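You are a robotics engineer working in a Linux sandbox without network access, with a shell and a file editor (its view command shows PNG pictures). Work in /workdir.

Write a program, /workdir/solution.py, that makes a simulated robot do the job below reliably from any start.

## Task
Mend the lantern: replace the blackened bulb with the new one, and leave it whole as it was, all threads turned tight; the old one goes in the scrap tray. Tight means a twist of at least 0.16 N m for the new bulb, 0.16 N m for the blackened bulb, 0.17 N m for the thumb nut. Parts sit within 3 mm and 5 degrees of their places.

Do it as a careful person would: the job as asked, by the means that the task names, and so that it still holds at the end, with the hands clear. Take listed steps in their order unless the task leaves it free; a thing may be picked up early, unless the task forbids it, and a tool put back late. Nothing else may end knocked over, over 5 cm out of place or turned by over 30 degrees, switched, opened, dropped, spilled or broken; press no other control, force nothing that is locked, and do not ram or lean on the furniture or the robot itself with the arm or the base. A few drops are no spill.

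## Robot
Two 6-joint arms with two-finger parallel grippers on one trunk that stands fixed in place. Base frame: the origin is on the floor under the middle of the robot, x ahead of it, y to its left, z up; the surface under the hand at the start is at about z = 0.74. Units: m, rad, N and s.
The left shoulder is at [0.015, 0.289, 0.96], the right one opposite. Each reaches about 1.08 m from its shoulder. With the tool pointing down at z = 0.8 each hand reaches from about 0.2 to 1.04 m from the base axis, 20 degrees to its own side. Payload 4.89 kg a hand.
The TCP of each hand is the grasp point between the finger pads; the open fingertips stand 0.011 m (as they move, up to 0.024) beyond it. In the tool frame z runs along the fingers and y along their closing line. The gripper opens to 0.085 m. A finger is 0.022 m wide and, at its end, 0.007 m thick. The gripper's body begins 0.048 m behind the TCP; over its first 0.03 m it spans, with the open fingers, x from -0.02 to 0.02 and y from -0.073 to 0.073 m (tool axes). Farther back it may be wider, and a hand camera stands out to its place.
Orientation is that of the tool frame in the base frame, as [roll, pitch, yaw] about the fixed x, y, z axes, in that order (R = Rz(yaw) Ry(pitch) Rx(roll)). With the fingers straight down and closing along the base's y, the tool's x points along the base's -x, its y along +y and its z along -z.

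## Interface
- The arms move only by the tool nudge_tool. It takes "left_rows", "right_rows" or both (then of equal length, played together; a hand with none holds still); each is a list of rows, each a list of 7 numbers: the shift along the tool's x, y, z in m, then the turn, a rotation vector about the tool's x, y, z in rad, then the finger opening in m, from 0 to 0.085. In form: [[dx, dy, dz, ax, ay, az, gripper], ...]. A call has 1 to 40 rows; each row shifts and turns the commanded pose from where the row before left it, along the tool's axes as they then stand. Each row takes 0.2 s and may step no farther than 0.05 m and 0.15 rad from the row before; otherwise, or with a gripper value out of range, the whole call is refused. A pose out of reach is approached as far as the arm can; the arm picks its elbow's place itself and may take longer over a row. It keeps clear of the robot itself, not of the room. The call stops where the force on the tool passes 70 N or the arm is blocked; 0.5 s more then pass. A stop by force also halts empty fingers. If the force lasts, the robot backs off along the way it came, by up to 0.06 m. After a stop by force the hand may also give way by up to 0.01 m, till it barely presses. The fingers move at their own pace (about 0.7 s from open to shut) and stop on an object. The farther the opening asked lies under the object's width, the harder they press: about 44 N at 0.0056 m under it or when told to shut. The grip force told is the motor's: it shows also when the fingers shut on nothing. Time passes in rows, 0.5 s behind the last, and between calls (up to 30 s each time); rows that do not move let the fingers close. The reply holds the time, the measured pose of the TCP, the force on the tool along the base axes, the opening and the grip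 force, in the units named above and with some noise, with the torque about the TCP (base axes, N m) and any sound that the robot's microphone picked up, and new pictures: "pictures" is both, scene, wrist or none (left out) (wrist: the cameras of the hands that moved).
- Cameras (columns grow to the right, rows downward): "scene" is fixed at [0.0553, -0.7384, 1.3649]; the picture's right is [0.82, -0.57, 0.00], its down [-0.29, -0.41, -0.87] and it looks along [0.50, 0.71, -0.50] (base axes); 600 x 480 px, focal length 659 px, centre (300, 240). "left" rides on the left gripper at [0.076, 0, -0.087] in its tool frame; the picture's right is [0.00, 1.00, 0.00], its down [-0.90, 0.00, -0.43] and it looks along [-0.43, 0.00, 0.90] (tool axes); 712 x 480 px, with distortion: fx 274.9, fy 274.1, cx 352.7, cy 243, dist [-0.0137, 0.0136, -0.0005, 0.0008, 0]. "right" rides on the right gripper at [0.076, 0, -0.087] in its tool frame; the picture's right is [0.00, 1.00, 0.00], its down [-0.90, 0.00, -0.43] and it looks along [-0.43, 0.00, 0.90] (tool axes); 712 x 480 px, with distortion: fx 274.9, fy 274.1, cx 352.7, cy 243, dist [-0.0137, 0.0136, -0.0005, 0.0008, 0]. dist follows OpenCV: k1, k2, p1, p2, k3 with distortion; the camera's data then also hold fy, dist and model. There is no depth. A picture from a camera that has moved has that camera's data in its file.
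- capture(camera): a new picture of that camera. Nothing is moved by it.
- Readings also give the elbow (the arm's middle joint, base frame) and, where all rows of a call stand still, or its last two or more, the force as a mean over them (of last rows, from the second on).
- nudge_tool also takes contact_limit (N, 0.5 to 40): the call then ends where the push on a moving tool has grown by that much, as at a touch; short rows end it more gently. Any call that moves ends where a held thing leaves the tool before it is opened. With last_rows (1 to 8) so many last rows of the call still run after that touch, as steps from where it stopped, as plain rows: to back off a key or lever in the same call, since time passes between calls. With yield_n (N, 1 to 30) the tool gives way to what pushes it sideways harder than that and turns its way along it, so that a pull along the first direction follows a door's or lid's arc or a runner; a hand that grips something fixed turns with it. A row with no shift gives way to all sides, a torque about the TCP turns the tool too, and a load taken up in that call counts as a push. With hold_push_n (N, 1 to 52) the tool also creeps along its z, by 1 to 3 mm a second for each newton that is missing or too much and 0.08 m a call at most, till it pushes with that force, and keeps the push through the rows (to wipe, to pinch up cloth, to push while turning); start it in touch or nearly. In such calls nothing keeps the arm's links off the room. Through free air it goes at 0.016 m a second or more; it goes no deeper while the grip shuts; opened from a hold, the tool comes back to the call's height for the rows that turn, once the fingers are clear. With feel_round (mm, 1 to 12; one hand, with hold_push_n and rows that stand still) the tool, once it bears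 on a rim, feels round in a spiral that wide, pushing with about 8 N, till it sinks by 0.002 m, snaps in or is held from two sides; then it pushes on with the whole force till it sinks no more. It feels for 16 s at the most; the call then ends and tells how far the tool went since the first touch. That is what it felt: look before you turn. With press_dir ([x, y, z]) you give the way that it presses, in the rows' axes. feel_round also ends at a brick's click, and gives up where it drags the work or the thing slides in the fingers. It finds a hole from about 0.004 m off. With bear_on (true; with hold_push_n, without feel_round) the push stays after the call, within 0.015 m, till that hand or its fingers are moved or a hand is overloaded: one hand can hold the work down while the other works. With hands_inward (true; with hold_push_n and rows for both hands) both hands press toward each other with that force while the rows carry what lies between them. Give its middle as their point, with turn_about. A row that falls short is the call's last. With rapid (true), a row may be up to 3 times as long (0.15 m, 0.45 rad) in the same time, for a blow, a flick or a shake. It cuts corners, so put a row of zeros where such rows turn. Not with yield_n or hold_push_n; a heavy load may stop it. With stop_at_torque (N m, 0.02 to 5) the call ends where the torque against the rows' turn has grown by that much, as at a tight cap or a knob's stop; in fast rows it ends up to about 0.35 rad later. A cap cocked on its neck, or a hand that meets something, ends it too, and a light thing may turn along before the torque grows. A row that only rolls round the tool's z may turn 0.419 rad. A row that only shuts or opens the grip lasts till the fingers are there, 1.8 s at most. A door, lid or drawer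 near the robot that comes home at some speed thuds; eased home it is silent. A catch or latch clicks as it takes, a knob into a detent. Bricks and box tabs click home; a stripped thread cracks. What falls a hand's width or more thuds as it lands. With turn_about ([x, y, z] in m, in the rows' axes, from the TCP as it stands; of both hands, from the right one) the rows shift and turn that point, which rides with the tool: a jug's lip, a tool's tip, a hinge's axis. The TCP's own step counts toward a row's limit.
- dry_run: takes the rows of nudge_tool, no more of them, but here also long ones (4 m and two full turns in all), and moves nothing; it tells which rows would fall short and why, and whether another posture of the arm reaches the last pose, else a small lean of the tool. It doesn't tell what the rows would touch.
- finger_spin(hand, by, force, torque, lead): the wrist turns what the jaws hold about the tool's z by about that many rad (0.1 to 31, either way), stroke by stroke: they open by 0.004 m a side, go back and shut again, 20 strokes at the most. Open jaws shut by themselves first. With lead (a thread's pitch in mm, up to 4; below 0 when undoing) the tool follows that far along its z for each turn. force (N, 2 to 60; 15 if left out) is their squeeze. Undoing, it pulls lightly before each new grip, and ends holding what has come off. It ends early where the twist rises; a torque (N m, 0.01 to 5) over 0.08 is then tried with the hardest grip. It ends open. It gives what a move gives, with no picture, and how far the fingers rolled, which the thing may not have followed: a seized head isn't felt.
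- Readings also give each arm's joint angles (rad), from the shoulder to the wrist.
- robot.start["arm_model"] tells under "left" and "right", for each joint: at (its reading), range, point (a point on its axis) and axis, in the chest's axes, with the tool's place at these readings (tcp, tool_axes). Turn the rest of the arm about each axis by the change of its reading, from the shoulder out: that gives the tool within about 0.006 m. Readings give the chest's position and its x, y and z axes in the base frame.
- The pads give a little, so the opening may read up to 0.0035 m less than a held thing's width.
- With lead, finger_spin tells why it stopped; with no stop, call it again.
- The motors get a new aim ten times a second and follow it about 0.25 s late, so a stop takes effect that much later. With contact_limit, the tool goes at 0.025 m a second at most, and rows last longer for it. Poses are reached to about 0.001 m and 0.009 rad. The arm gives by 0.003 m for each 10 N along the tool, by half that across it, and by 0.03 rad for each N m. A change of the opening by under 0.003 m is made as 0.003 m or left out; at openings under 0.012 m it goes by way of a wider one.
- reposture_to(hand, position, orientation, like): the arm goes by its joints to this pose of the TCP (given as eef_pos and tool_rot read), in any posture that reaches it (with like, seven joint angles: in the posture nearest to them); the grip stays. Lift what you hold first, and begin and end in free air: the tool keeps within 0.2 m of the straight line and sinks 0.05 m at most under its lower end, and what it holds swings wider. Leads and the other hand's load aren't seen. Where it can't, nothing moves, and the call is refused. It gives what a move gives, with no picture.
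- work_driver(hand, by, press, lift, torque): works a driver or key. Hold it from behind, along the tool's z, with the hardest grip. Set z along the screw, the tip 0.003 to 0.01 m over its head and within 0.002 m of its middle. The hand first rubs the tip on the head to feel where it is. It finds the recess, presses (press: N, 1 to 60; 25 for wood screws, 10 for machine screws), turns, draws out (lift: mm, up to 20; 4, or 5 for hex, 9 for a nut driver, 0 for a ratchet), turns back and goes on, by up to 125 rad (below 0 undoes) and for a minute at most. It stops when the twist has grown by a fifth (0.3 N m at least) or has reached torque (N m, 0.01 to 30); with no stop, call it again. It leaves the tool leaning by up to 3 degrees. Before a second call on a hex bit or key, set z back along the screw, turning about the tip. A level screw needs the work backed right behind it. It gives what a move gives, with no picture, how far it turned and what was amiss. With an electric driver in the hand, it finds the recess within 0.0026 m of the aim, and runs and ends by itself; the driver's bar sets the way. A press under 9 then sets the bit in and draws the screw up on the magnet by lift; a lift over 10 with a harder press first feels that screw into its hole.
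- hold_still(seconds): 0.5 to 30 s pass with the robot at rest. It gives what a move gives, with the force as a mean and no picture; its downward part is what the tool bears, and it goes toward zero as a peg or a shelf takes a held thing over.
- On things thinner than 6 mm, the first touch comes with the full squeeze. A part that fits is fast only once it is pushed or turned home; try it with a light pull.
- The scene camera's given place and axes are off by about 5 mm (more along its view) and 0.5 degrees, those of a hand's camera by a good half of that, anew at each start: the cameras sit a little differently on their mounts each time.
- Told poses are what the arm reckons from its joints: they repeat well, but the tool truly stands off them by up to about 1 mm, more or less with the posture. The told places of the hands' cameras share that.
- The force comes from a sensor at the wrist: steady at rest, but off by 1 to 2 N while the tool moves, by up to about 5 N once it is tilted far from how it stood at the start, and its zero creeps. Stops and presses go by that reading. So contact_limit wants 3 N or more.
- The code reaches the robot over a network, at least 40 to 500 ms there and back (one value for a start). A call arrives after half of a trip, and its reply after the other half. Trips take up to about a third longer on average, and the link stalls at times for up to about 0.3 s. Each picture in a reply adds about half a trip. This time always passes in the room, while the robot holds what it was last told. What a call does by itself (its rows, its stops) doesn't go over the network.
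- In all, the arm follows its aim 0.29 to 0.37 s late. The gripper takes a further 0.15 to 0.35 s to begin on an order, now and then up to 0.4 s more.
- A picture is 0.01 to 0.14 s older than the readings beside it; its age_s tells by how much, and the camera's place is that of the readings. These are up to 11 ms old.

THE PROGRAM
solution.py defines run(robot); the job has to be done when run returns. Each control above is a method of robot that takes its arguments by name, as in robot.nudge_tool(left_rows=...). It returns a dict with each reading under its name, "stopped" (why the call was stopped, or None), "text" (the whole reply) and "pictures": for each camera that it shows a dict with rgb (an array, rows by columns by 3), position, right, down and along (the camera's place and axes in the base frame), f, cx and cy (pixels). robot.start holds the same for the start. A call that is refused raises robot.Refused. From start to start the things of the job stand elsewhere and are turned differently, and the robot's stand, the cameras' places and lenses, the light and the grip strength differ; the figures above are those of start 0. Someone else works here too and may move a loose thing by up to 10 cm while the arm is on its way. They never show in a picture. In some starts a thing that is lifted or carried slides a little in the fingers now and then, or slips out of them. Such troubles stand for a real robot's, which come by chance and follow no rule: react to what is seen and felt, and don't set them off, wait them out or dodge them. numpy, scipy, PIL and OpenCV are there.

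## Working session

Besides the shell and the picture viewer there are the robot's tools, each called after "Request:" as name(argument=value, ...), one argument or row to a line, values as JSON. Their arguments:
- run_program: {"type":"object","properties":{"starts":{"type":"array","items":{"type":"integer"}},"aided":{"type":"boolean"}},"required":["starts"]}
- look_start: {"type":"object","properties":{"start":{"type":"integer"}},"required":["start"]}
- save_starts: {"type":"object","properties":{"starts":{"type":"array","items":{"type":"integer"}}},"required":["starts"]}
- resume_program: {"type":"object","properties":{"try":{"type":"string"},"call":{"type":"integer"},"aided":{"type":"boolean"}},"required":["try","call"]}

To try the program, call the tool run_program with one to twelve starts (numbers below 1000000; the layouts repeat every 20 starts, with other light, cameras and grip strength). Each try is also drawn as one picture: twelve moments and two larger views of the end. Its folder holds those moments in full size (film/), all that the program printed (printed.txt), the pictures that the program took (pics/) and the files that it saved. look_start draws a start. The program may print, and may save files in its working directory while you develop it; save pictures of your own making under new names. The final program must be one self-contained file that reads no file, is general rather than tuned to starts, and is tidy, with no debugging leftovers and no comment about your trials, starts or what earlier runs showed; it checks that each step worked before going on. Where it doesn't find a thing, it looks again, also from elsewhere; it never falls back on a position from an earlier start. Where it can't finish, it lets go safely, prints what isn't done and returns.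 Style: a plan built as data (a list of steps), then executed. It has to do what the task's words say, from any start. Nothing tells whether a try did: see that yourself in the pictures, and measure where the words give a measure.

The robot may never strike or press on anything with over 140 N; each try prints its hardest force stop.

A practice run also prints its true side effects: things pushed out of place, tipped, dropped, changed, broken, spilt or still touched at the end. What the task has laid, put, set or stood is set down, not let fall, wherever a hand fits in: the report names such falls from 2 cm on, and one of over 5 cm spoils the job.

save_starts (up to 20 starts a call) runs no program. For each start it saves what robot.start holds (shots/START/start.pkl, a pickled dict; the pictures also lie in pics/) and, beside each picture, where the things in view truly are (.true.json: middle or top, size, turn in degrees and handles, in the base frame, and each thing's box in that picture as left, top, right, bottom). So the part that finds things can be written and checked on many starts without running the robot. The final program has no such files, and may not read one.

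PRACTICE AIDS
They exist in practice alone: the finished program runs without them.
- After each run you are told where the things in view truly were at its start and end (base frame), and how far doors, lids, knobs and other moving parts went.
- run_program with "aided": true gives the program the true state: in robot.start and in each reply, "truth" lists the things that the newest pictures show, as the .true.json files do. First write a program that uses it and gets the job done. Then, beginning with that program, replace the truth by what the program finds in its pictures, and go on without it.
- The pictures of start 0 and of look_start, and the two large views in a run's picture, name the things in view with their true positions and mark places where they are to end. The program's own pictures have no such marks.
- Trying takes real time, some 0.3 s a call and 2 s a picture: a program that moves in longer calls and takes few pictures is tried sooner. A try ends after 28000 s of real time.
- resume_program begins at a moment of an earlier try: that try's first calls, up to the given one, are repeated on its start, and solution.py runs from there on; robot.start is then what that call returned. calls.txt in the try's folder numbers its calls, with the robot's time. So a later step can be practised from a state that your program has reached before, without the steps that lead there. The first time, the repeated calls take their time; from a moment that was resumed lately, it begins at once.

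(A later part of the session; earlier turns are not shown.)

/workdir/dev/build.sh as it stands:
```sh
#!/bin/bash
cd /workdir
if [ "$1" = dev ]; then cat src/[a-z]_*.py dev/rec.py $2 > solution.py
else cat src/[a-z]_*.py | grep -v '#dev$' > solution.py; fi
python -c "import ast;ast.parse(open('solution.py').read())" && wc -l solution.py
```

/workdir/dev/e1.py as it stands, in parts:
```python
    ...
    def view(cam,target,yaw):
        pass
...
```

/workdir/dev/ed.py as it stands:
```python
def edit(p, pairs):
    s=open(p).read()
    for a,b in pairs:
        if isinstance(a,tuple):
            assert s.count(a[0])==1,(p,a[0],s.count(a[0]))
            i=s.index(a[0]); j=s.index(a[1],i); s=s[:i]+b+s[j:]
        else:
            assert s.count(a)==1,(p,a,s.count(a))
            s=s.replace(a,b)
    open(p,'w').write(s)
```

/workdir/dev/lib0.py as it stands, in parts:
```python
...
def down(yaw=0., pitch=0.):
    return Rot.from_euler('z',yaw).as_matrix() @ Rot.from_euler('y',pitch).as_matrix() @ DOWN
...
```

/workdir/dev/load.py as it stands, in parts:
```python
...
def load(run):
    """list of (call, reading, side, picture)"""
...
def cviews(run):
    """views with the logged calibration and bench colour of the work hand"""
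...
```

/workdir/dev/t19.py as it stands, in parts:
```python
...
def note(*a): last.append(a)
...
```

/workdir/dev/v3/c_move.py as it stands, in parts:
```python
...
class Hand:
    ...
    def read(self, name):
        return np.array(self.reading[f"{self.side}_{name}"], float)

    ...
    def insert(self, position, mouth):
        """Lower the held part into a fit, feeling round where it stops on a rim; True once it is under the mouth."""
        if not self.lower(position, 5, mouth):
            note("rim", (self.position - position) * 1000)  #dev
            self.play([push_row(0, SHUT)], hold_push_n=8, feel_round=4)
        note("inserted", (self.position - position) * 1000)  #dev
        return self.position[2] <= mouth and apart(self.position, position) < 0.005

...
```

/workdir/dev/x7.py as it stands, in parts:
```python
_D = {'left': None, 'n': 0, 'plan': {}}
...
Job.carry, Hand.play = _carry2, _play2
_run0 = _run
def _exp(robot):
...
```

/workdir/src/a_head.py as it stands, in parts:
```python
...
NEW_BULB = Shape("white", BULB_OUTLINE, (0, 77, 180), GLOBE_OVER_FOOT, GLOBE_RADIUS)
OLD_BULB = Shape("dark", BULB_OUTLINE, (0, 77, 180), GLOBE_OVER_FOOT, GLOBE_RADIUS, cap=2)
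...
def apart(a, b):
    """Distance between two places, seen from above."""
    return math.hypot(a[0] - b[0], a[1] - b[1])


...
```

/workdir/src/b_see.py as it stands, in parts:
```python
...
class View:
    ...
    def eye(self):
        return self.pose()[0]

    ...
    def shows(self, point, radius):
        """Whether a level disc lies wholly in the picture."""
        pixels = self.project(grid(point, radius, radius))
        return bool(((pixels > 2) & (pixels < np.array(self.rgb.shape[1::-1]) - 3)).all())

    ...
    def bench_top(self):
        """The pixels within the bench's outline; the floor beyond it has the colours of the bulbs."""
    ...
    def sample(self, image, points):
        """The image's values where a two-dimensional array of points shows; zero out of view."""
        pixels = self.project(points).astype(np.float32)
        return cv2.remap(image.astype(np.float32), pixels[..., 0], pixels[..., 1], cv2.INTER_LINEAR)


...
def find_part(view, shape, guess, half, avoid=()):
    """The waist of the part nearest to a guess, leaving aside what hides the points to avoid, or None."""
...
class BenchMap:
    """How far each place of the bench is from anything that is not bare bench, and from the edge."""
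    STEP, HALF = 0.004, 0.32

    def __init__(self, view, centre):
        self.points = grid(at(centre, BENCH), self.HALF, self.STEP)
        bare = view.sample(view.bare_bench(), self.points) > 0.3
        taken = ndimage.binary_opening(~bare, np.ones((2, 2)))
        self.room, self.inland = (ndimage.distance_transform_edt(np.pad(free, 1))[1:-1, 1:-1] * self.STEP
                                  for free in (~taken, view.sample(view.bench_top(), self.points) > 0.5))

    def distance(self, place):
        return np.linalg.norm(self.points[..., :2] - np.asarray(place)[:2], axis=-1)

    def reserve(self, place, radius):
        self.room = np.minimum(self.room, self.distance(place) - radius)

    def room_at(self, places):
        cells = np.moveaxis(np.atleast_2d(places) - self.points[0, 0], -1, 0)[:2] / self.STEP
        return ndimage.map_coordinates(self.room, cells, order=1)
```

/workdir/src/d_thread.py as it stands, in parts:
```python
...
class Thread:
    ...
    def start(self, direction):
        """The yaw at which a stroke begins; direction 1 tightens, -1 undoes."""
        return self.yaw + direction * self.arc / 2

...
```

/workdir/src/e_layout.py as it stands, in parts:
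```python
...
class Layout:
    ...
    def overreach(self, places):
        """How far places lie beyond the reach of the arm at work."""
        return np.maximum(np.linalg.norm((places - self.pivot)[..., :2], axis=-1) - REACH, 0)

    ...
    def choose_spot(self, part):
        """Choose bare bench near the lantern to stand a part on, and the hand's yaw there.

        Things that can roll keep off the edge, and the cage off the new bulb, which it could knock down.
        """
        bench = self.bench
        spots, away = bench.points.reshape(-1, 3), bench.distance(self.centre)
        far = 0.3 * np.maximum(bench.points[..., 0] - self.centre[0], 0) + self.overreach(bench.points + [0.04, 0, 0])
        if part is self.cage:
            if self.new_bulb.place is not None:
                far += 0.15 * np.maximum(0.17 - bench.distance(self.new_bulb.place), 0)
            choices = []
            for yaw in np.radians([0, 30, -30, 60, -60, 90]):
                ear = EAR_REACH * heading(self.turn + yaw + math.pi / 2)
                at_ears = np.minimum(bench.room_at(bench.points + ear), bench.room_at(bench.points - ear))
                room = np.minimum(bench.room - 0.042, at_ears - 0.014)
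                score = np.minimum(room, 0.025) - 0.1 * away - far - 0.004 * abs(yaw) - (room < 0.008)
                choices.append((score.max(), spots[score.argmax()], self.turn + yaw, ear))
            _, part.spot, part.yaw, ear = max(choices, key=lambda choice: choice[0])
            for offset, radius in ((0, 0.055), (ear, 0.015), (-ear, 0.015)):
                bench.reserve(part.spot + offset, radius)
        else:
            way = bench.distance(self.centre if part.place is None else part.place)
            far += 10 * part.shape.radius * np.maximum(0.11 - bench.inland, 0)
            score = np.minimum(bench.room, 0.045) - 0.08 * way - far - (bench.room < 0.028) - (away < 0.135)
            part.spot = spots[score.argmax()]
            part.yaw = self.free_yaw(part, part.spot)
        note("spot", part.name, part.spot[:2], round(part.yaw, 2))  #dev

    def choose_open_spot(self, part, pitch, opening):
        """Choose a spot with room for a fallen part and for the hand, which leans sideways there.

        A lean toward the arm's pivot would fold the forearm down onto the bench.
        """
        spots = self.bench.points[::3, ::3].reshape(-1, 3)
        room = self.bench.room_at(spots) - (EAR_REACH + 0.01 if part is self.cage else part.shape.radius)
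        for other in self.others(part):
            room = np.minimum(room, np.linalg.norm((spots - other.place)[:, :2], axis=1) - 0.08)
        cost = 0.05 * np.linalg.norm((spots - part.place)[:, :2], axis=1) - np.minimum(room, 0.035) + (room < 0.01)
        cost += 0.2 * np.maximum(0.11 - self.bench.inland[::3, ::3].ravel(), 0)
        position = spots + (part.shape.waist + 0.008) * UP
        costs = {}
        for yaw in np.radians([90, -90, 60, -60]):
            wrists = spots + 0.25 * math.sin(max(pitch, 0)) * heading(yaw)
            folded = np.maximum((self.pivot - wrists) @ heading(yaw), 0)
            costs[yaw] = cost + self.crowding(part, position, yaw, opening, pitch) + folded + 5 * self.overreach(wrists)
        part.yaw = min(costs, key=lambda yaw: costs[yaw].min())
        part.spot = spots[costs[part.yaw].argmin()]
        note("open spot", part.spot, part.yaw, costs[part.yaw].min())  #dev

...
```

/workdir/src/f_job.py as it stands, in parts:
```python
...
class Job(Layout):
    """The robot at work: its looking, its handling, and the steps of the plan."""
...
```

View /workdir/dev/v.png

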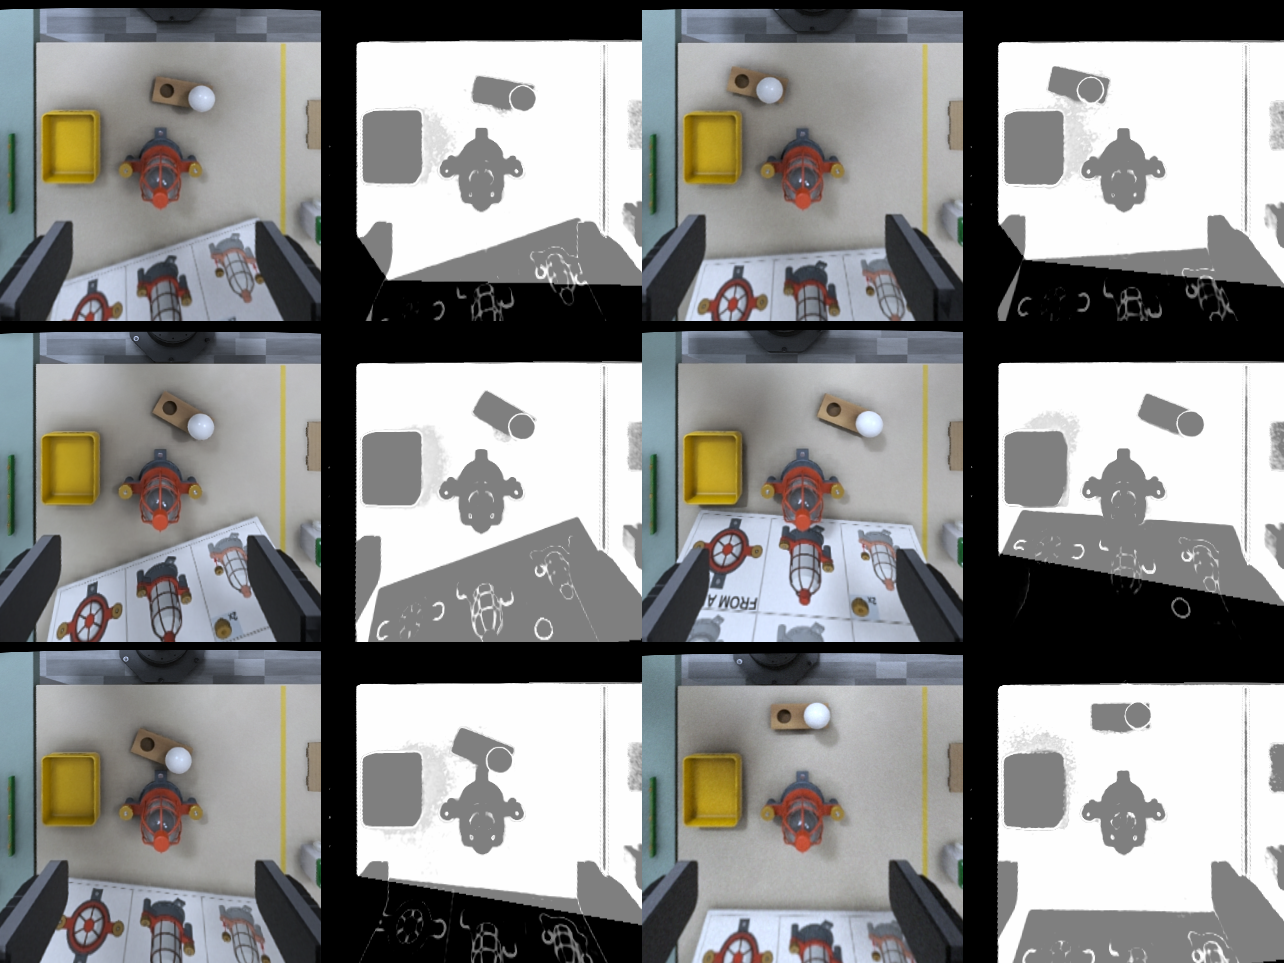

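```bash
cd /workdir && python - <<'E'
import sys; sys.path.insert(0,'dev')
from ed import edit
edit('src/e_layout.py',[('''        Things that can roll keep off the edge, and the cage off the new bulb, which it could knock down.
''','''        Every part keeps away from the edge, and the cage from the new bulb, which it could knock down.
'''),
('''            far += 10 * part.shape.radius * np.maximum(0.11 - bench.inland, 0)
''',''),
('''+ self.overreach(bench.points + [0.04, 0, 0])
''','''+ self.overreach(bench.points + [0.04, 0, 0])
        far += bench.brink
'''),
('''        cost += 0.2 * np.maximum(0.11 - self.bench.inland[::3, ::3].ravel(), 0)
''','''        cost += self.bench.brink[::3, ::3].ravel()
''')])
edit('src/b_see.py',[('''    """How far each place of the bench is from anything that is not bare bench, and from the edge."""''','''    """How far each place of the bench is from anything that is not bare bench, and a cost for lying near its edge."""'''),
('''        self.room, self.inland = (ndimage.distance_transform_edt(np.pad(free, 1))[1:-1, 1:-1] * self.STEP
                                  for free in (~taken, view.sample(view.bench_top(), self.points) > 0.5))
''','''        self.room, inland = (ndimage.distance_transform_edt(np.pad(free, 1))[1:-1, 1:-1] * self.STEP
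                             for free in (~taken, view.sample(view.bench_top(), self.points) > 0.5))
        self.brink = 0.2 * np.maximum(0.11 - inland, 0)
''')])
E
python dev/t6.py | sed -e 's/, /,/g' -e 's/ old.*//' -e 's/\] \[[-0-9. ]*\] c/] c/' | head -21
cat > dev/t7.py <<'E'
exec(open('/workdir/dev/load.py').read())
import os
from multiprocessing import Pool
def one(run):
    run=os.path.basename(run); V=cviews(run); cam=list(V.values())[-1].camera; out=[]
    for name,shape in (('new bulb',NEW_BULB),('blackened bulb',OLD_BULB)):
        n=ok=0; worst=0; miss=[]
        for k,v in V.items():
            if v.camera is not cam or v.eye[2]<1.0: continue
            T=[t for t in v.r['truth'] if t['name']==name and 'centre' in t]
            if not T or T[0]['centre'][2]>0.79 or T[0]['tilt']>5: continue
            c=np.array(T[0]['centre'])+[0,0,.0145]
            if apart(v.eye,c)>0.13 or not v.shows(c,0.035) or c[0]-v.eye[0]>0.06: continue
            w=find_part(v,shape,c+[0.01,0.01,0],0.13); n+=1
            if w is not None and apart(w,c)<0.02: ok+=1; worst=max(worst,apart(w,c))
            else: miss.append((k,(c-v.eye)[:2].round(2).tolist()))
        out.append(f'{shape.colour} {ok}/{n} {worst*1000:.0f} {miss[:3]}')
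    return run[-3:]+' '+' | '.join(out)
with Pool(6) as p: print('\n'.join(p.map(one,sorted(glob.glob('runs/026_*'))+sorted(glob.glob('runs/020_*'))+sorted(glob.glob('runs/015_*')))))
E
python dev/t7.py
```

```text
134 N [-127,77] c [0,180] 0.0 [-96,148] [-112,-76] n [-132,196]
135 N [-144,-62] c [-68,112] 0.0 [0,188] [-132,32] n [-184,8]
136 N [-114,76] c [0,200] 0.0 [-84,144] [-112,-76] n [-144,140]
137 N [-123,118] c [-140,-72] 0.0 [0,136] [-52,164] n [-124,204]
138 N [-91,34] c [0,180] 0.0 [-76,112] [-132,-96] n [-132,100]
139 N [-175,26] c [-44,132] 0.0 [-120,68] [-108,-84] n [-144,124]
140 N [-172,49] c [-36,152] 0.0 [-108,84] [-112,-76] n [-136,136]
141 N [-104,139] c [-132,-44] 0.0 [0,136] [-148,-164] n [-132,216]
142 N [-95,133] c [-128,-56] 0.0 [0,136] [-16,192] n [-128,204]
147 N [-97,6] c [-28,164] 0.0 [-100,92] [-84,-128] n [-152,60]
150 N [-118,92] c [-96,-92] 0.0 [0,136] [-56,152] n [-128,172]
153 N [-177,9] c [-52,128] 0.0 [-124,56] [-112,-76] n [-152,108]
100 N [-170,55] c [-32,156] 0.0 [-108,84] [-112,-76] n [-132,140]
101 N [-104,139] c [-132,-44] 0.0 [0,136] [-148,-164] n [-132,216]
119 N [-174,24] c [-44,132] 0.0 [-124,72] [-112,-84] n [-144,128]
t60 N [-170,53] c [-32,156] 0.0 [-108,88] [-112,-76] n [-132,144]
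t62 N [-95,132] c [-128,-56] 0.0 [0,136] [-16,192] n [-128,204]
t63 N [-132,96] c [0,180] 0.0 [-100,168] [-112,-76] n [-136,216]
t66 N [-149,59] c [-4,144] -0.5 [-104,124] [-112,-76] n [-128,180]
t67 N [-95,6] c [-28,164] 0.0 [-100,92] [-80,-128] n [-152,60]
t72 N [-158,50] c [-12,144] -0.5 [-104,96] [-112,-84] n [-128,152]
134 white 20/20 8 [] | dark 4/4 1 []
135 white 10/10 6 [] | dark 4/4 2 []
136 white 11/11 10 [] | dark 8/8 1 []
137 white 12/12 5 [] | dark 7/7 1 []
138 white 23/23 7 [] | dark 0/0 0 []
139 white 5/5 7 [] | dark 13/13 2 []
140 white 11/11 4 [] | dark 5/5 3 []
141 white 8/8 5 [] | dark 0/0 0 []
142 white 4/4 3 [] | dark 6/6 3 []
147 white 13/13 6 [] | dark 5/5 3 []
150 white 14/14 3 [] | dark 5/5 3 []
153 white 13/13 3 [] | dark 12/12 5 []
100 white 8/8 6 [] | dark 1/1 1 []
101 white 3/3 1 [] | dark 1/1 1 []
119 white 9/9 2 [] | dark 1/1 1 []
t60 white 8/8 6 [] | dark 10/10 2 []
t62 white 1/1 1 [] | dark 4/4 3 []
t63 white 7/7 8 [] | dark 1/1 1 []
t66 white 7/7 2 [] | dark 1/1 1 []
t67 white 6/6 6 [] | dark 2/2 4 []
t72 white 7/7 5 [] | dark 10/10 3 []
t73 white 9/9 10 [] | dark 1/1 1 []
t74 white 7/7 8 [] | dark 10/10 1 []
t75 white 8/8 6 [] | dark 1/1 1 []
t76 white 8/8 8 [] | dark 4/4 1 []
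t77 white 6/6 4 [] | dark 1/1 1 []
t78 white 7/7 10 [] | dark 2/2 3 []
```

```bash
cd /workdir && python - <<'E'
s=open('dev/x7.py').read()
s=s[:s.index('_run0 = _run')]+'''
_locate_tray = Job.locate_tray
def _locate_tray2(self):
    if self.held is self.old_bulb and 'old' in _D['plan']:
        _D['left'] = _D['plan'].pop('old')
    try: return _locate_tray(self)
    finally: _D['left'] = None
Job.locate_tray = _locate_tray2
_run0 = _run
def _exp(robot):
    rng = np.random.default_rng(int(abs(robot.start['pictures']['left']['rgb'][::7, ::7].astype(int).sum())))
    _D['plan']['old'] = float(rng.uniform(0.005, 0.19))
    _D['plan'][(4, True)] = float(rng.uniform(0.03, 0.97))
    if rng.random() < 0.5: _D['plan'][(0, rng.random() < 0.5)] = float(rng.uniform(0.03, 0.97))
    note('plan', _D['plan'])
    _run0(robot)
_run = _exp
'''
open('dev/x8.py','w').write(s)
E
dev/build.sh && python dev/lint.py; dev/build.sh dev dev/x8.py
```

```text
1532 solution.py
unused ['run']
unused methods []
unknown attrs ['HALF', 'STEP']
long lines []
1655 solution.py
```

Request:
run_program(
  starts=[160,161,162,163,164,165,166,167,168,169],
  aided=true,
)

```text
start 160: the program ran to its end; ended at 1113 s after 636 calls; force stops 0; side effects: cl burnt was dropped, not set down; picture: runs/027_start160/film.png
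truly, at the start (base frame, m): caged glass middle [0.563, -0.06, 0.824], turned -90.0 degrees; new bulb middle [0.392, -0.011, 0.781], turned -73.0 degrees; thumb nut middle [0.563, 0.002, 0.782], turned -90.0 degrees; thumb nut middle [0.563, -0.122, 0.782], turned -90.0 degrees; blackened bulb middle [0.563, -0.06, 0.807], turned -90.0 degrees; scrap tray top [0.528, -0.23, 0.744], turned 90.0 degrees; blue bus bar middle [0.588, -0.435, 0.747], turned 0.0 degrees; brown bus bar middle [0.588, -0.395, 0.747], turned 0.0 degrees; socket lid middle [0.672, 0.245, 0.794], turned to -0.0 degrees (shut 0.0, open 115.0); green bus bar middle [0.588, -0.355, 0.747], turned 0.0 degrees; strip gland middle [0.528, -0.487, 0.752], turned -180.0 degrees; cartridge fuse middle [0.733, -0.41, 0.76], turned -90.0 degrees; fuse block middle [0.733, -0.41, 0.747], turned -90.0 degrees; green sample socket middle [0.668, 0.245, 0.768], turned -90.0 degrees; terminal block middle [0.523, -0.565, 0.747], turned -90.0 degrees; scrap tray middle [0.528, -0.23, 0.757], turned -90.0 degrees
truly, at the end (base frame, m): caged glass middle [0.527, 0.096, 0.794], turned -89.0 degrees; new bulb middle [0.412, -0.017, 0.797], turned -74.0 degrees; thumb nut middle [0.455, 0.024, 0.747], turned 32.0 degrees; thumb nut middle [0.451, -0.136, 0.747], turned -147.0 degrees; blackened bulb middle [0.602, -0.146, 0.76], turned 13.0 degrees; scrap tray top [0.528, -0.235, 0.744], turned 87.0 degrees; brown mailer left front ear middle [0.406, 0.584, 0.741], turned to -0.0 degrees (shut 90.0, open 0.0); brown bus bar middle [0.588, -0.395, 0.747], turned 0.0 degrees; green bus bar middle [0.588, -0.355, 0.747], turned 0.0 degrees; blue bus bar middle [0.588, -0.435, 0.747], turned 0.0 degrees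; brown mailer left outer wall middle [0.493, 0.598, 0.741], turned to -0.0 degrees (shut 90.0, open 0.0); brown mailer left wall top middle [0.493, 0.636, 0.741], turned to 0.0 degrees (shut 90.0, open 0.0); strip gland middle [0.528, -0.487, 0.752], turned -180.0 degrees; brown mailer front wall middle [0.405, 0.47, 0.741], turned to 0.0 degrees (shut 90.0, open 0.0); brown mailer left inner wall middle [0.493, 0.673, 0.741], turned to 0.0 degrees (shut 90.0, open 0.0); scrap tray middle [0.528, -0.235, 0.757], turned -93.0 degrees
truly, parts that move: socket lid turns from 0 (shut) to 115 (open) degrees: -0 at the start, -0 to -0 on the way, -0 at the end; brown mailer left front ear turns from 90 (shut) to 0 (open) degrees: -0 at the start, -0 to -0 on the way, -0 at the end; brown mailer front wall turns from 90 (shut) to 0 (open) degrees: 0 at the start, 0 to 0 on the way, 0 at the end; brown mailer left outer wall turns from 90 (shut) to 0 (open) degrees: -0 at the start, -0 to -0 on the way, -0 at the end; brown mailer left wall top turns from 90 (shut) to 0 (open) degrees: 0 at the start, 0 to 0 on the way, 0 at the end; brown mailer left inner wall turns from 90 (shut) to 0 (open) degrees: 0 at the start, 0 to 0 on the way, 0 at the end; brown mailer left back ear turns from 90 (shut) to 0 (open) degrees: 0 at the start, 0 to 0 on the way, 0 at the end; brown mailer right front ear turns from 90 (shut) to 0 (open) degrees: -0 at the start, -0 to -0 on the way, -0 at the end
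Trying to put the blackened bulb in the tray: test drop
Trying to see that the blackened bulb is in the tray: the blackened bulb is nowhere to be seen
Trying to see that the blackened bulb is in the tray: the blackened bulb is nowhere to be seen
Trying to see that the blackened bulb is in the tray: the blackened bulb is nowhere to be seen
Trying to see that the blackened bulb is in the tray: the blackened bulb is nowhere to be seen
Trying to screw the new bulb in: test drop
Trying to screw the new bulb in: the new bulb is nowhere to be seen
Trying to screw the new bulb in: the new bulb is nowhere to be seen
Trying to screw the new bulb in: the new bulb is nowhere to be seen
Trying to screw the new bulb in: the new bulb is nowhere to be seen
Trying to screw the new bulb in: the new bulb is nowhere to be seen
Trying to screw the new bulb in: the new bulb is nowhere to be seen
Trying to screw the new bulb in: the new bulb is nowhere to be seen
Not done: screw the new bulb in; put the cage on; screw the left nut on; screw the right nut on; see that the blackened bulb is still in the tray; draw the hand clear

start 161: the program ran to its end; ended at 1237 s after 699 calls; force stops 0; side effects: none; picture: runs/027_start161/film.png
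truly, at the start (base frame, m): caged glass middle [0.713, 0.14, 0.824], turned -90.0 degrees; new bulb middle [0.608, 0.275, 0.781], turned -81.0 degrees; thumb nut middle [0.713, 0.202, 0.782], turned -90.0 degrees; thumb nut middle [0.713, 0.078, 0.782], turned -90.0 degrees; blackened bulb middle [0.713, 0.14, 0.807], turned -90.0 degrees; scrap tray top [0.678, -0.03, 0.744], turned 90.0 degrees; scrap tray middle [0.678, -0.03, 0.757], turned -90.0 degrees; brown mailer right inner wall middle [0.643, 0.467, 0.741], turned to 0.0 degrees (shut 90.0, open 0.0); brown mailer right wall top middle [0.643, 0.504, 0.741], turned to 0.0 degrees (shut 90.0, open 0.0); brown mailer right front ear middle [0.556, 0.556, 0.741], turned to -0.0 degrees (shut 90.0, open 0.0); brown mailer right outer wall middle [0.643, 0.542, 0.741], turned to -0.0 degrees (shut 90.0, open 0.0); green bus bar middle [0.738, -0.155, 0.747], turned 0.0 degrees; strip gland middle [0.678, -0.287, 0.752], turned -180.0 degrees; brown bus bar middle [0.738, -0.195, 0.747], turned 0.0 degrees; blue bus bar middle [0.738, -0.235, 0.747], turned 0.0 degrees; socket lid middle [0.822, 0.445, 0.794], turned to -0.0 degrees (shut 0.0, open 115.0)
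truly, at the end (base frame, m): caged glass middle [0.712, 0.14, 0.824], turned -90.0 degrees; new bulb middle [0.713, 0.14, 0.807], turned -179.0 degrees; thumb nut middle [0.713, 0.202, 0.782], turned -75.0 degrees; thumb nut middle [0.713, 0.078, 0.782], turned 55.0 degrees; blackened bulb middle [0.674, -0.032, 0.763], turned -102.0 degrees; scrap tray top [0.673, -0.031, 0.744], turned 89.0 degrees; bulb holder middle [0.613, 0.249, 0.75], turned -80.0 degrees; scrap tray middle [0.673, -0.031, 0.757], turned -91.0 degrees; rocker switch middle [0.673, -0.42, 0.753], turned -90.0 degrees; terminal block middle [0.673, -0.365, 0.747], turned -90.0 degrees; strip gland middle [0.678, -0.287, 0.752], turned -180.0 degrees
truly, parts that move: brown mailer right inner wall turns from 90 (shut) to 0 (open) degrees: 0 at the start, 0 to 0 on the way, 0 at the end; brown mailer right wall top turns from 90 (shut) to 0 (open) degrees: 0 at the start, 0 to 0 on the way, 0 at the end; brown mailer right front ear turns from 90 (shut) to 0 (open) degrees: -0 at the start, -0 to -0 on the way, -0 at the end; brown mailer right outer wall turns from 90 (shut) to 0 (open) degrees: -0 at the start, -0 to -0 on the way, -0 at the end; socket lid turns from 0 (shut) to 115 (open) degrees: -0 at the start, -0 to -0 on the way, -0 at the end; brown mailer right back ear turns from 90 (shut) to 0 (open) degrees: 0 at the start, 0 to 0 on the way, 0 at the end; brown mailer front wall turns from 90 (shut) to 0 (open) degrees: 0 at the start, 0 to 0 on the way, 0 at the end; brown mailer right lid wing turns from 90 (shut) to 0 (open) degrees: 0 at the start, 0 to 0 on the way, 0 at the end
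Trying to put the blackened bulb in the tray: test drop
Trying to screw the new bulb in: test drop
Trying to put the cage on: test drop
The lantern is mended.

start 162: the program ran to its end; ended at 1429 s after 675 calls; force stops 0; side effects: none; picture: runs/027_start162/film.png
truly, at the start (base frame, m): caged glass middle [0.663, 0.04, 0.824], turned -90.0 degrees; new bulb middle [0.567, 0.17, 0.781], turned -95.0 degrees; thumb nut middle [0.663, 0.102, 0.782], turned -90.0 degrees; thumb nut middle [0.663, -0.022, 0.782], turned -90.0 degrees; blackened bulb middle [0.663, 0.04, 0.807], turned -90.0 degrees; scrap tray top [0.648, -0.106, 0.744], turned 84.0 degrees; scrap tray middle [0.648, -0.106, 0.757], turned -96.0 degrees; socket lid middle [0.772, 0.345, 0.794], turned to -0.0 degrees (shut 0.0, open 115.0); green bus bar middle [0.688, -0.255, 0.747], turned 0.0 degrees; brown mailer right inner wall middle [0.593, 0.367, 0.741], turned to 0.0 degrees (shut 90.0, open 0.0); brown mailer right wall top middle [0.593, 0.404, 0.741], turned to 0.0 degrees (shut 90.0, open 0.0); brown mailer right outer wall middle [0.593, 0.442, 0.741], turned to -0.0 degrees (shut 90.0, open 0.0); green sample socket middle [0.768, 0.345, 0.768], turned -90.0 degrees; brown mailer right back ear middle [0.68, 0.456, 0.741], turned to 0.0 degrees (shut 90.0, open 0.0); brown bus bar middle [0.688, -0.295, 0.747], turned 0.0 degrees; brown mailer right front ear middle [0.506, 0.456, 0.741], turned to -0.0 degrees (shut 90.0, open 0.0)
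truly, at the end (base frame, m): caged glass middle [0.663, 0.04, 0.824], turned -90.0 degrees; new bulb middle [0.663, 0.04, 0.807], turned 148.0 degrees; thumb nut middle [0.663, 0.102, 0.782], turned -79.0 degrees; thumb nut middle [0.663, -0.022, 0.782], turned -67.0 degrees; blackened bulb middle [0.649, -0.108, 0.763], turned 50.0 degrees; scrap tray top [0.648, -0.106, 0.744], turned 84.0 degrees; rocker switch middle [0.623, -0.52, 0.753], turned -90.0 degrees; bulb holder middle [0.565, 0.14, 0.75], turned -95.0 degrees; terminal block middle [0.623, -0.465, 0.747], turned -90.0 degrees; scrap tray middle [0.648, -0.106, 0.757], turned -96.0 degrees; strip gland middle [0.628, -0.387, 0.752], turned -180.0 degrees; strip base middle [0.718, -0.535, 0.769], turned -90.0 degrees; lantern leaflet middle [0.937, 0.02, 0.873], turned -87.0 degrees
truly, parts that move: socket lid turns from 0 (shut) to 115 (open) degrees: -0 at the start, -0 to -0 on the way, -0 at the end; brown mailer right inner wall turns from 90 (shut) to 0 (open) degrees: 0 at the start, 0 to 0 on the way, 0 at the end; brown mailer right wall top turns from 90 (shut) to 0 (open) degrees: 0 at the start, 0 to 0 on the way, 0 at the end; brown mailer right outer wall turns from 90 (shut) to 0 (open) degrees: -0 at the start, -0 to -0 on the way, -0 at the end; brown mailer right back ear turns from 90 (shut) to 0 (open) degrees: 0 at the start, 0 to 0 on the way, 0 at the end; brown mailer right front ear turns from 90 (shut) to 0 (open) degrees: -0 at the start, -0 to -0 on the way, -0 at the end; brown mailer right lid wing turns from 90 (shut) to 0 (open) degrees: 0 at the start, 0 to 0 on the way, 0 at the end; brown mailer back wall turns from 90 (shut) to 0 (open) degrees: -0 at the start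, -0 to -0 on the way, -0 at the end
Trying to take the left nut off: stopped in row 2 (left hand): the held thing left the tool; the commanded pose is now the measured one
Trying to take the cage off: test drop
Trying to put the blackened bulb in the tray: test drop
Trying to screw the new bulb in: test drop
The lantern is mended.

start 163: the program ran to its end; ended at 871 s after 477 calls; force stops 0; side effects: none; picture: runs/027_start163/film.png
truly, at the start (base frame, m): caged glass middle [0.613, -0.06, 0.824], turned -90.0 degrees; new bulb middle [0.479, 0.027, 0.781], turned -80.0 degrees; thumb nut middle [0.613, 0.002, 0.782], turned -90.0 degrees; thumb nut middle [0.613, -0.122, 0.782], turned -90.0 degrees; blackened bulb middle [0.613, -0.06, 0.807], turned -90.0 degrees; scrap tray top [0.578, -0.23, 0.744], turned 90.0 degrees; scrap tray middle [0.578, -0.23, 0.757], turned -90.0 degrees; green bus bar middle [0.638, -0.355, 0.747], turned 0.0 degrees; brown bus bar middle [0.638, -0.395, 0.747], turned 0.0 degrees; socket lid middle [0.722, 0.245, 0.794], turned to -0.0 degrees (shut 0.0, open 115.0); blue bus bar middle [0.638, -0.435, 0.747], turned 0.0 degrees; strip gland middle [0.578, -0.487, 0.752], turned -180.0 degrees; brown mailer right inner wall middle [0.543, 0.267, 0.741], turned to 0.0 degrees (shut 90.0, open 0.0); green sample socket middle [0.718, 0.245, 0.768], turned -90.0 degrees; brown mailer right wall top middle [0.543, 0.304, 0.741], turned to 0.0 degrees (shut 90.0, open 0.0); brown mailer right outer wall middle [0.543, 0.342, 0.741], turned to -0.0 degrees (shut 90.0, open 0.0)
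truly, at the end (base frame, m): caged glass middle [0.741, 0.028, 0.794], turned -47.0 degrees; new bulb middle [0.67, 0.238, 0.759], turned -122.0 degrees; thumb nut middle [0.513, 0.108, 0.747], turned 59.0 degrees; thumb nut middle [0.501, -0.136, 0.747], turned -148.0 degrees; blackened bulb middle [0.58, -0.22, 0.764], turned 93.0 degrees; scrap tray top [0.578, -0.23, 0.744], turned 90.0 degrees; socket lid middle [0.722, 0.245, 0.794], turned to -0.0 degrees (shut 0.0, open 115.0); green sample socket middle [0.718, 0.245, 0.768], turned -90.0 degrees; brown mailer right inner wall middle [0.543, 0.267, 0.741], turned to 0.0 degrees (shut 90.0, open 0.0); brown mailer left front ear middle [0.456, 0.584, 0.741], turned to -0.0 degrees (shut 90.0, open 0.0); brown mailer right back ear middle [0.63, 0.356, 0.741], turned to 0.0 degrees (shut 90.0, open 0.0); brown mailer right lid wing middle [0.718, 0.362, 0.741], turned to 0.0 degrees (shut 90.0, open 0.0); brown mailer right wall top middle [0.543, 0.304, 0.741], turned to 0.0 degrees (shut 90.0, open 0.0); brown mailer right outer wall middle [0.543, 0.342, 0.741], turned to -0.0 degrees (shut 90.0, open 0.0); brown mailer front wall middle [0.455, 0.47, 0.741], turned to 0.0 degrees (shut 90.0, open 0.0); brown mailer left outer wall middle [0.543, 0.598, 0.741], turned to -0.0 degrees (shut 90.0, open 0.0)
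truly, parts that move: socket lid turns from 0 (shut) to 115 (open) degrees: -0 at the start, -0 to -0 on the way, -0 at the end; brown mailer right inner wall turns from 90 (shut) to 0 (open) degrees: 0 at the start, 0 to 0 on the way, 0 at the end; brown mailer right wall top turns from 90 (shut) to 0 (open) degrees: 0 at the start, 0 to 0 on the way, 0 at the end; brown mailer right outer wall turns from 90 (shut) to 0 (open) degrees: -0 at the start, -0 to -0 on the way, -0 at the end; brown mailer left front ear turns from 90 (shut) to 0 (open) degrees: -0 at the start, -0 to -0 on the way, -0 at the end; brown mailer left outer wall turns from 90 (shut) to 0 (open) degrees: -0 at the start, -0 to -0 on the way, -0 at the end; brown mailer left wall top turns from 90 (shut) to 0 (open) degrees: 0 at the start, 0 to 0 on the way, 0 at the end; brown mailer front wall turns from 90 (shut) to 0 (open) degrees: 0 at the start, 0 to 0 on the way, 0 at the end
Trying to take the cage off: test drop
Trying to put the blackened bulb in the tray: test drop
Trying to screw the new bulb in: test drop
Trying to screw the new bulb in: the hand did not get to where it was sent
Trying to back off: the hand did not get to where it was sent
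Trying to screw the new bulb in: the hand did not get to where it was sent
Trying to back off: the hand did not get to where it was sent
Trying to screw the new bulb in: the hand did not get to where it was sent
Trying to back off: the hand did not get to where it was sent
Trying to screw the new bulb in: the hand did not get to where it was sent
Trying to back off: the hand did not get to where it was sent
Trying to screw the new bulb in: the hand did not get to where it was sent
Trying to back off: the hand did not get to where it was sent
Trying to screw the new bulb in: the hand did not get to where it was sent
Trying to back off: the hand did not get to where it was sent
Trying to screw the new bulb in: the hand did not get to where it was sent
Trying to back off: the hand did not get to where it was sent
Not done: screw the new bulb in; put the cage on; screw the left nut on; screw the right nut on; see that the blackened bulb is still in the tray; draw the hand clear

start 164: the program ran to its end; ended at 1566 s after 821 calls; force stops 0; side effects: cl burnt was dropped, not set down; picture: runs/027_start164/film.png
truly, at the start (base frame, m): caged glass middle [0.613, 0.04, 0.824], turned -90.0 degrees; new bulb middle [0.441, 0.047, 0.781], turned -103.0 degrees; thumb nut middle [0.613, 0.102, 0.782], turned -90.0 degrees; thumb nut middle [0.613, -0.022, 0.782], turned -90.0 degrees; blackened bulb middle [0.613, 0.04, 0.807], turned -90.0 degrees; scrap tray top [0.578, -0.13, 0.744], turned 90.0 degrees; scrap tray middle [0.578, -0.13, 0.757], turned -90.0 degrees; green bus bar middle [0.638, -0.255, 0.747], turned 0.0 degrees; brown bus bar middle [0.638, -0.295, 0.747], turned 0.0 degrees; bulb holder middle [0.434, 0.018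, 0.75], turned -103.0 degrees; blue bus bar middle [0.638, -0.335, 0.747], turned 0.0 degrees; strip gland middle [0.578, -0.387, 0.752], turned -180.0 degrees; socket lid middle [0.722, 0.345, 0.794], turned to -0.0 degrees (shut 0.0, open 115.0); brown mailer right inner wall middle [0.543, 0.367, 0.741], turned to 0.0 degrees (shut 90.0, open 0.0); lantern leaflet middle [0.779, 0.055, 0.873], turned -87.0 degrees; brown mailer right wall top middle [0.543, 0.404, 0.741], turned to 0.0 degrees (shut 90.0, open 0.0)
truly, at the end (base frame, m): caged glass middle [0.614, 0.04, 0.824], turned -90.0 degrees; new bulb middle [0.613, 0.04, 0.807], turned 142.0 degrees; thumb nut middle [0.613, 0.102, 0.782], turned -38.0 degrees; thumb nut middle [0.613, -0.022, 0.782], turned -51.0 degrees; blackened bulb middle [0.566, -0.022, 0.76], turned -122.0 degrees; scrap tray top [0.578, -0.135, 0.744], turned 88.0 degrees; green bus bar middle [0.638, -0.255, 0.747], turned 0.0 degrees; brown bus bar middle [0.638, -0.295, 0.747], turned 0.0 degrees; blue bus bar middle [0.638, -0.335, 0.747], turned 0.0 degrees; scrap tray middle [0.578, -0.135, 0.757], turned -92.0 degrees; strip gland middle [0.578, -0.387, 0.752], turned -180.0 degrees; rocker switch middle [0.573, -0.52, 0.753], turned -90.0 degrees; cartridge fuse middle [0.783, -0.31, 0.76], turned -90.0 degrees; fuse block middle [0.783, -0.31, 0.747], turned -90.0 degrees; terminal block middle [0.573, -0.465, 0.747], turned -90.0 degrees; strip base middle [0.668, -0.535, 0.769], turned -90.0 degrees
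truly, parts that move: socket lid turns from 0 (shut) to 115 (open) degrees: -0 at the start, -0 to -0 on the way, -0 at the end; brown mailer right inner wall turns from 90 (shut) to 0 (open) degrees: 0 at the start, 0 to 0 on the way, 0 at the end; brown mailer right wall top turns from 90 (shut) to 0 (open) degrees: 0 at the start, 0 to 0 on the way, 0 at the end; brown mailer right outer wall turns from 90 (shut) to 0 (open) degrees: -0 at the start, -0 to -0 on the way, -0 at the end; brown mailer right back ear turns from 90 (shut) to 0 (open) degrees: 0 at the start, 0 to 0 on the way, 0 at the end; brown mailer right front ear turns from 90 (shut) to 0 (open) degrees: -0 at the start, -0 to -0 on the way, -0 at the end; brown mailer right lid wing turns from 90 (shut) to 0 (open) degrees: 0 at the start, 0 to 0 on the way, 0 at the end; brown mailer back wall turns from 90 (shut) to 0 (open) degrees: -0 at the start, -0 to -0 on the way, -0 at the end
Trying to put the blackened bulb in the tray: test drop
Trying to see that the blackened bulb is in the tray: the blackened bulb is nowhere to be seen
Trying to see that the blackened bulb is in the tray: the blackened bulb is nowhere to be seen
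Trying to see that the blackened bulb is in the tray: the blackened bulb is nowhere to be seen
Trying to see that the blackened bulb is in the tray: the blackened bulb is nowhere to be seen
Trying to screw the new bulb in: test drop
Trying to see that the blackened bulb is still in the tray: the blackened bulb is nowhere to be seen
Trying to see that the blackened bulb is still in the tray: the blackened bulb is nowhere to be seen
Trying to see that the blackened bulb is still in the tray: the blackened bulb is nowhere to be seen
Trying to see that the blackened bulb is still in the tray: the blackened bulb is nowhere to be seen
Not done: see that the blackened bulb is still in the tray; draw the hand clear

start 165: the program ran to its end; ended at 1598 s after 755 calls; force stops 0; side effects: none; picture: runs/027_start165/film.png
truly, at the start (base frame, m): caged glass middle [0.613, 0.09, 0.824], turned -90.0 degrees; new bulb middle [0.496, 0.166, 0.781], turned -125.0 degrees; thumb nut middle [0.613, 0.152, 0.782], turned -90.0 degrees; thumb nut middle [0.613, 0.028, 0.782], turned -90.0 degrees; blackened bulb middle [0.613, 0.09, 0.807], turned -90.0 degrees; scrap tray top [0.578, -0.08, 0.744], turned 90.0 degrees; socket lid middle [0.722, 0.395, 0.794], turned to -0.0 degrees (shut 0.0, open 115.0); green sample socket middle [0.718, 0.395, 0.768], turned -90.0 degrees; brown mailer right back ear middle [0.63, 0.506, 0.741], turned to 0.0 degrees (shut 90.0, open 0.0); brown mailer right lid wing middle [0.718, 0.512, 0.741], turned to 0.0 degrees (shut 90.0, open 0.0); brown mailer right inner wall middle [0.543, 0.417, 0.741], turned to 0.0 degrees (shut 90.0, open 0.0); brown mailer right wall top middle [0.543, 0.454, 0.741], turned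 to 0.0 degrees (shut 90.0, open 0.0); brown mailer right outer wall middle [0.543, 0.492, 0.741], turned to -0.0 degrees (shut 90.0, open 0.0); brown mailer lid middle [0.718, 0.62, 0.741], turned to -0.0 degrees (shut 90.0, open 0.0); brown mailer back wall middle [0.632, 0.62, 0.741], turned to -0.0 degrees (shut 90.0, open 0.0); scrap tray middle [0.578, -0.08, 0.757], turned -90.0 degrees
truly, at the end (base frame, m): caged glass middle [0.613, 0.091, 0.824], turned 90.0 degrees; new bulb middle [0.613, 0.09, 0.807], turned 96.0 degrees; thumb nut middle [0.613, 0.152, 0.782], turned -23.0 degrees; thumb nut middle [0.613, 0.028, 0.782], turned 28.0 degrees; blackened bulb middle [0.577, -0.073, 0.763], turned 91.0 degrees; scrap tray top [0.578, -0.08, 0.744], turned 90.0 degrees; rocker switch middle [0.573, -0.47, 0.753], turned -90.0 degrees; bulb holder middle [0.479, 0.141, 0.75], turned -125.0 degrees; terminal block middle [0.573, -0.415, 0.747], turned -90.0 degrees; strip gland middle [0.578, -0.337, 0.752], turned -180.0 degrees; scrap tray middle [0.578, -0.08, 0.757], turned -90.0 degrees; strip base middle [0.668, -0.485, 0.769], turned -90.0 degrees; lantern leaflet middle [0.809, 0.086, 0.873], turned -89.0 degrees; neutral bar middle [0.563, -0.875, 0.751], turned -90.0 degrees; blue bus bar middle [0.638, -0.285, 0.747], turned 0.0 degrees
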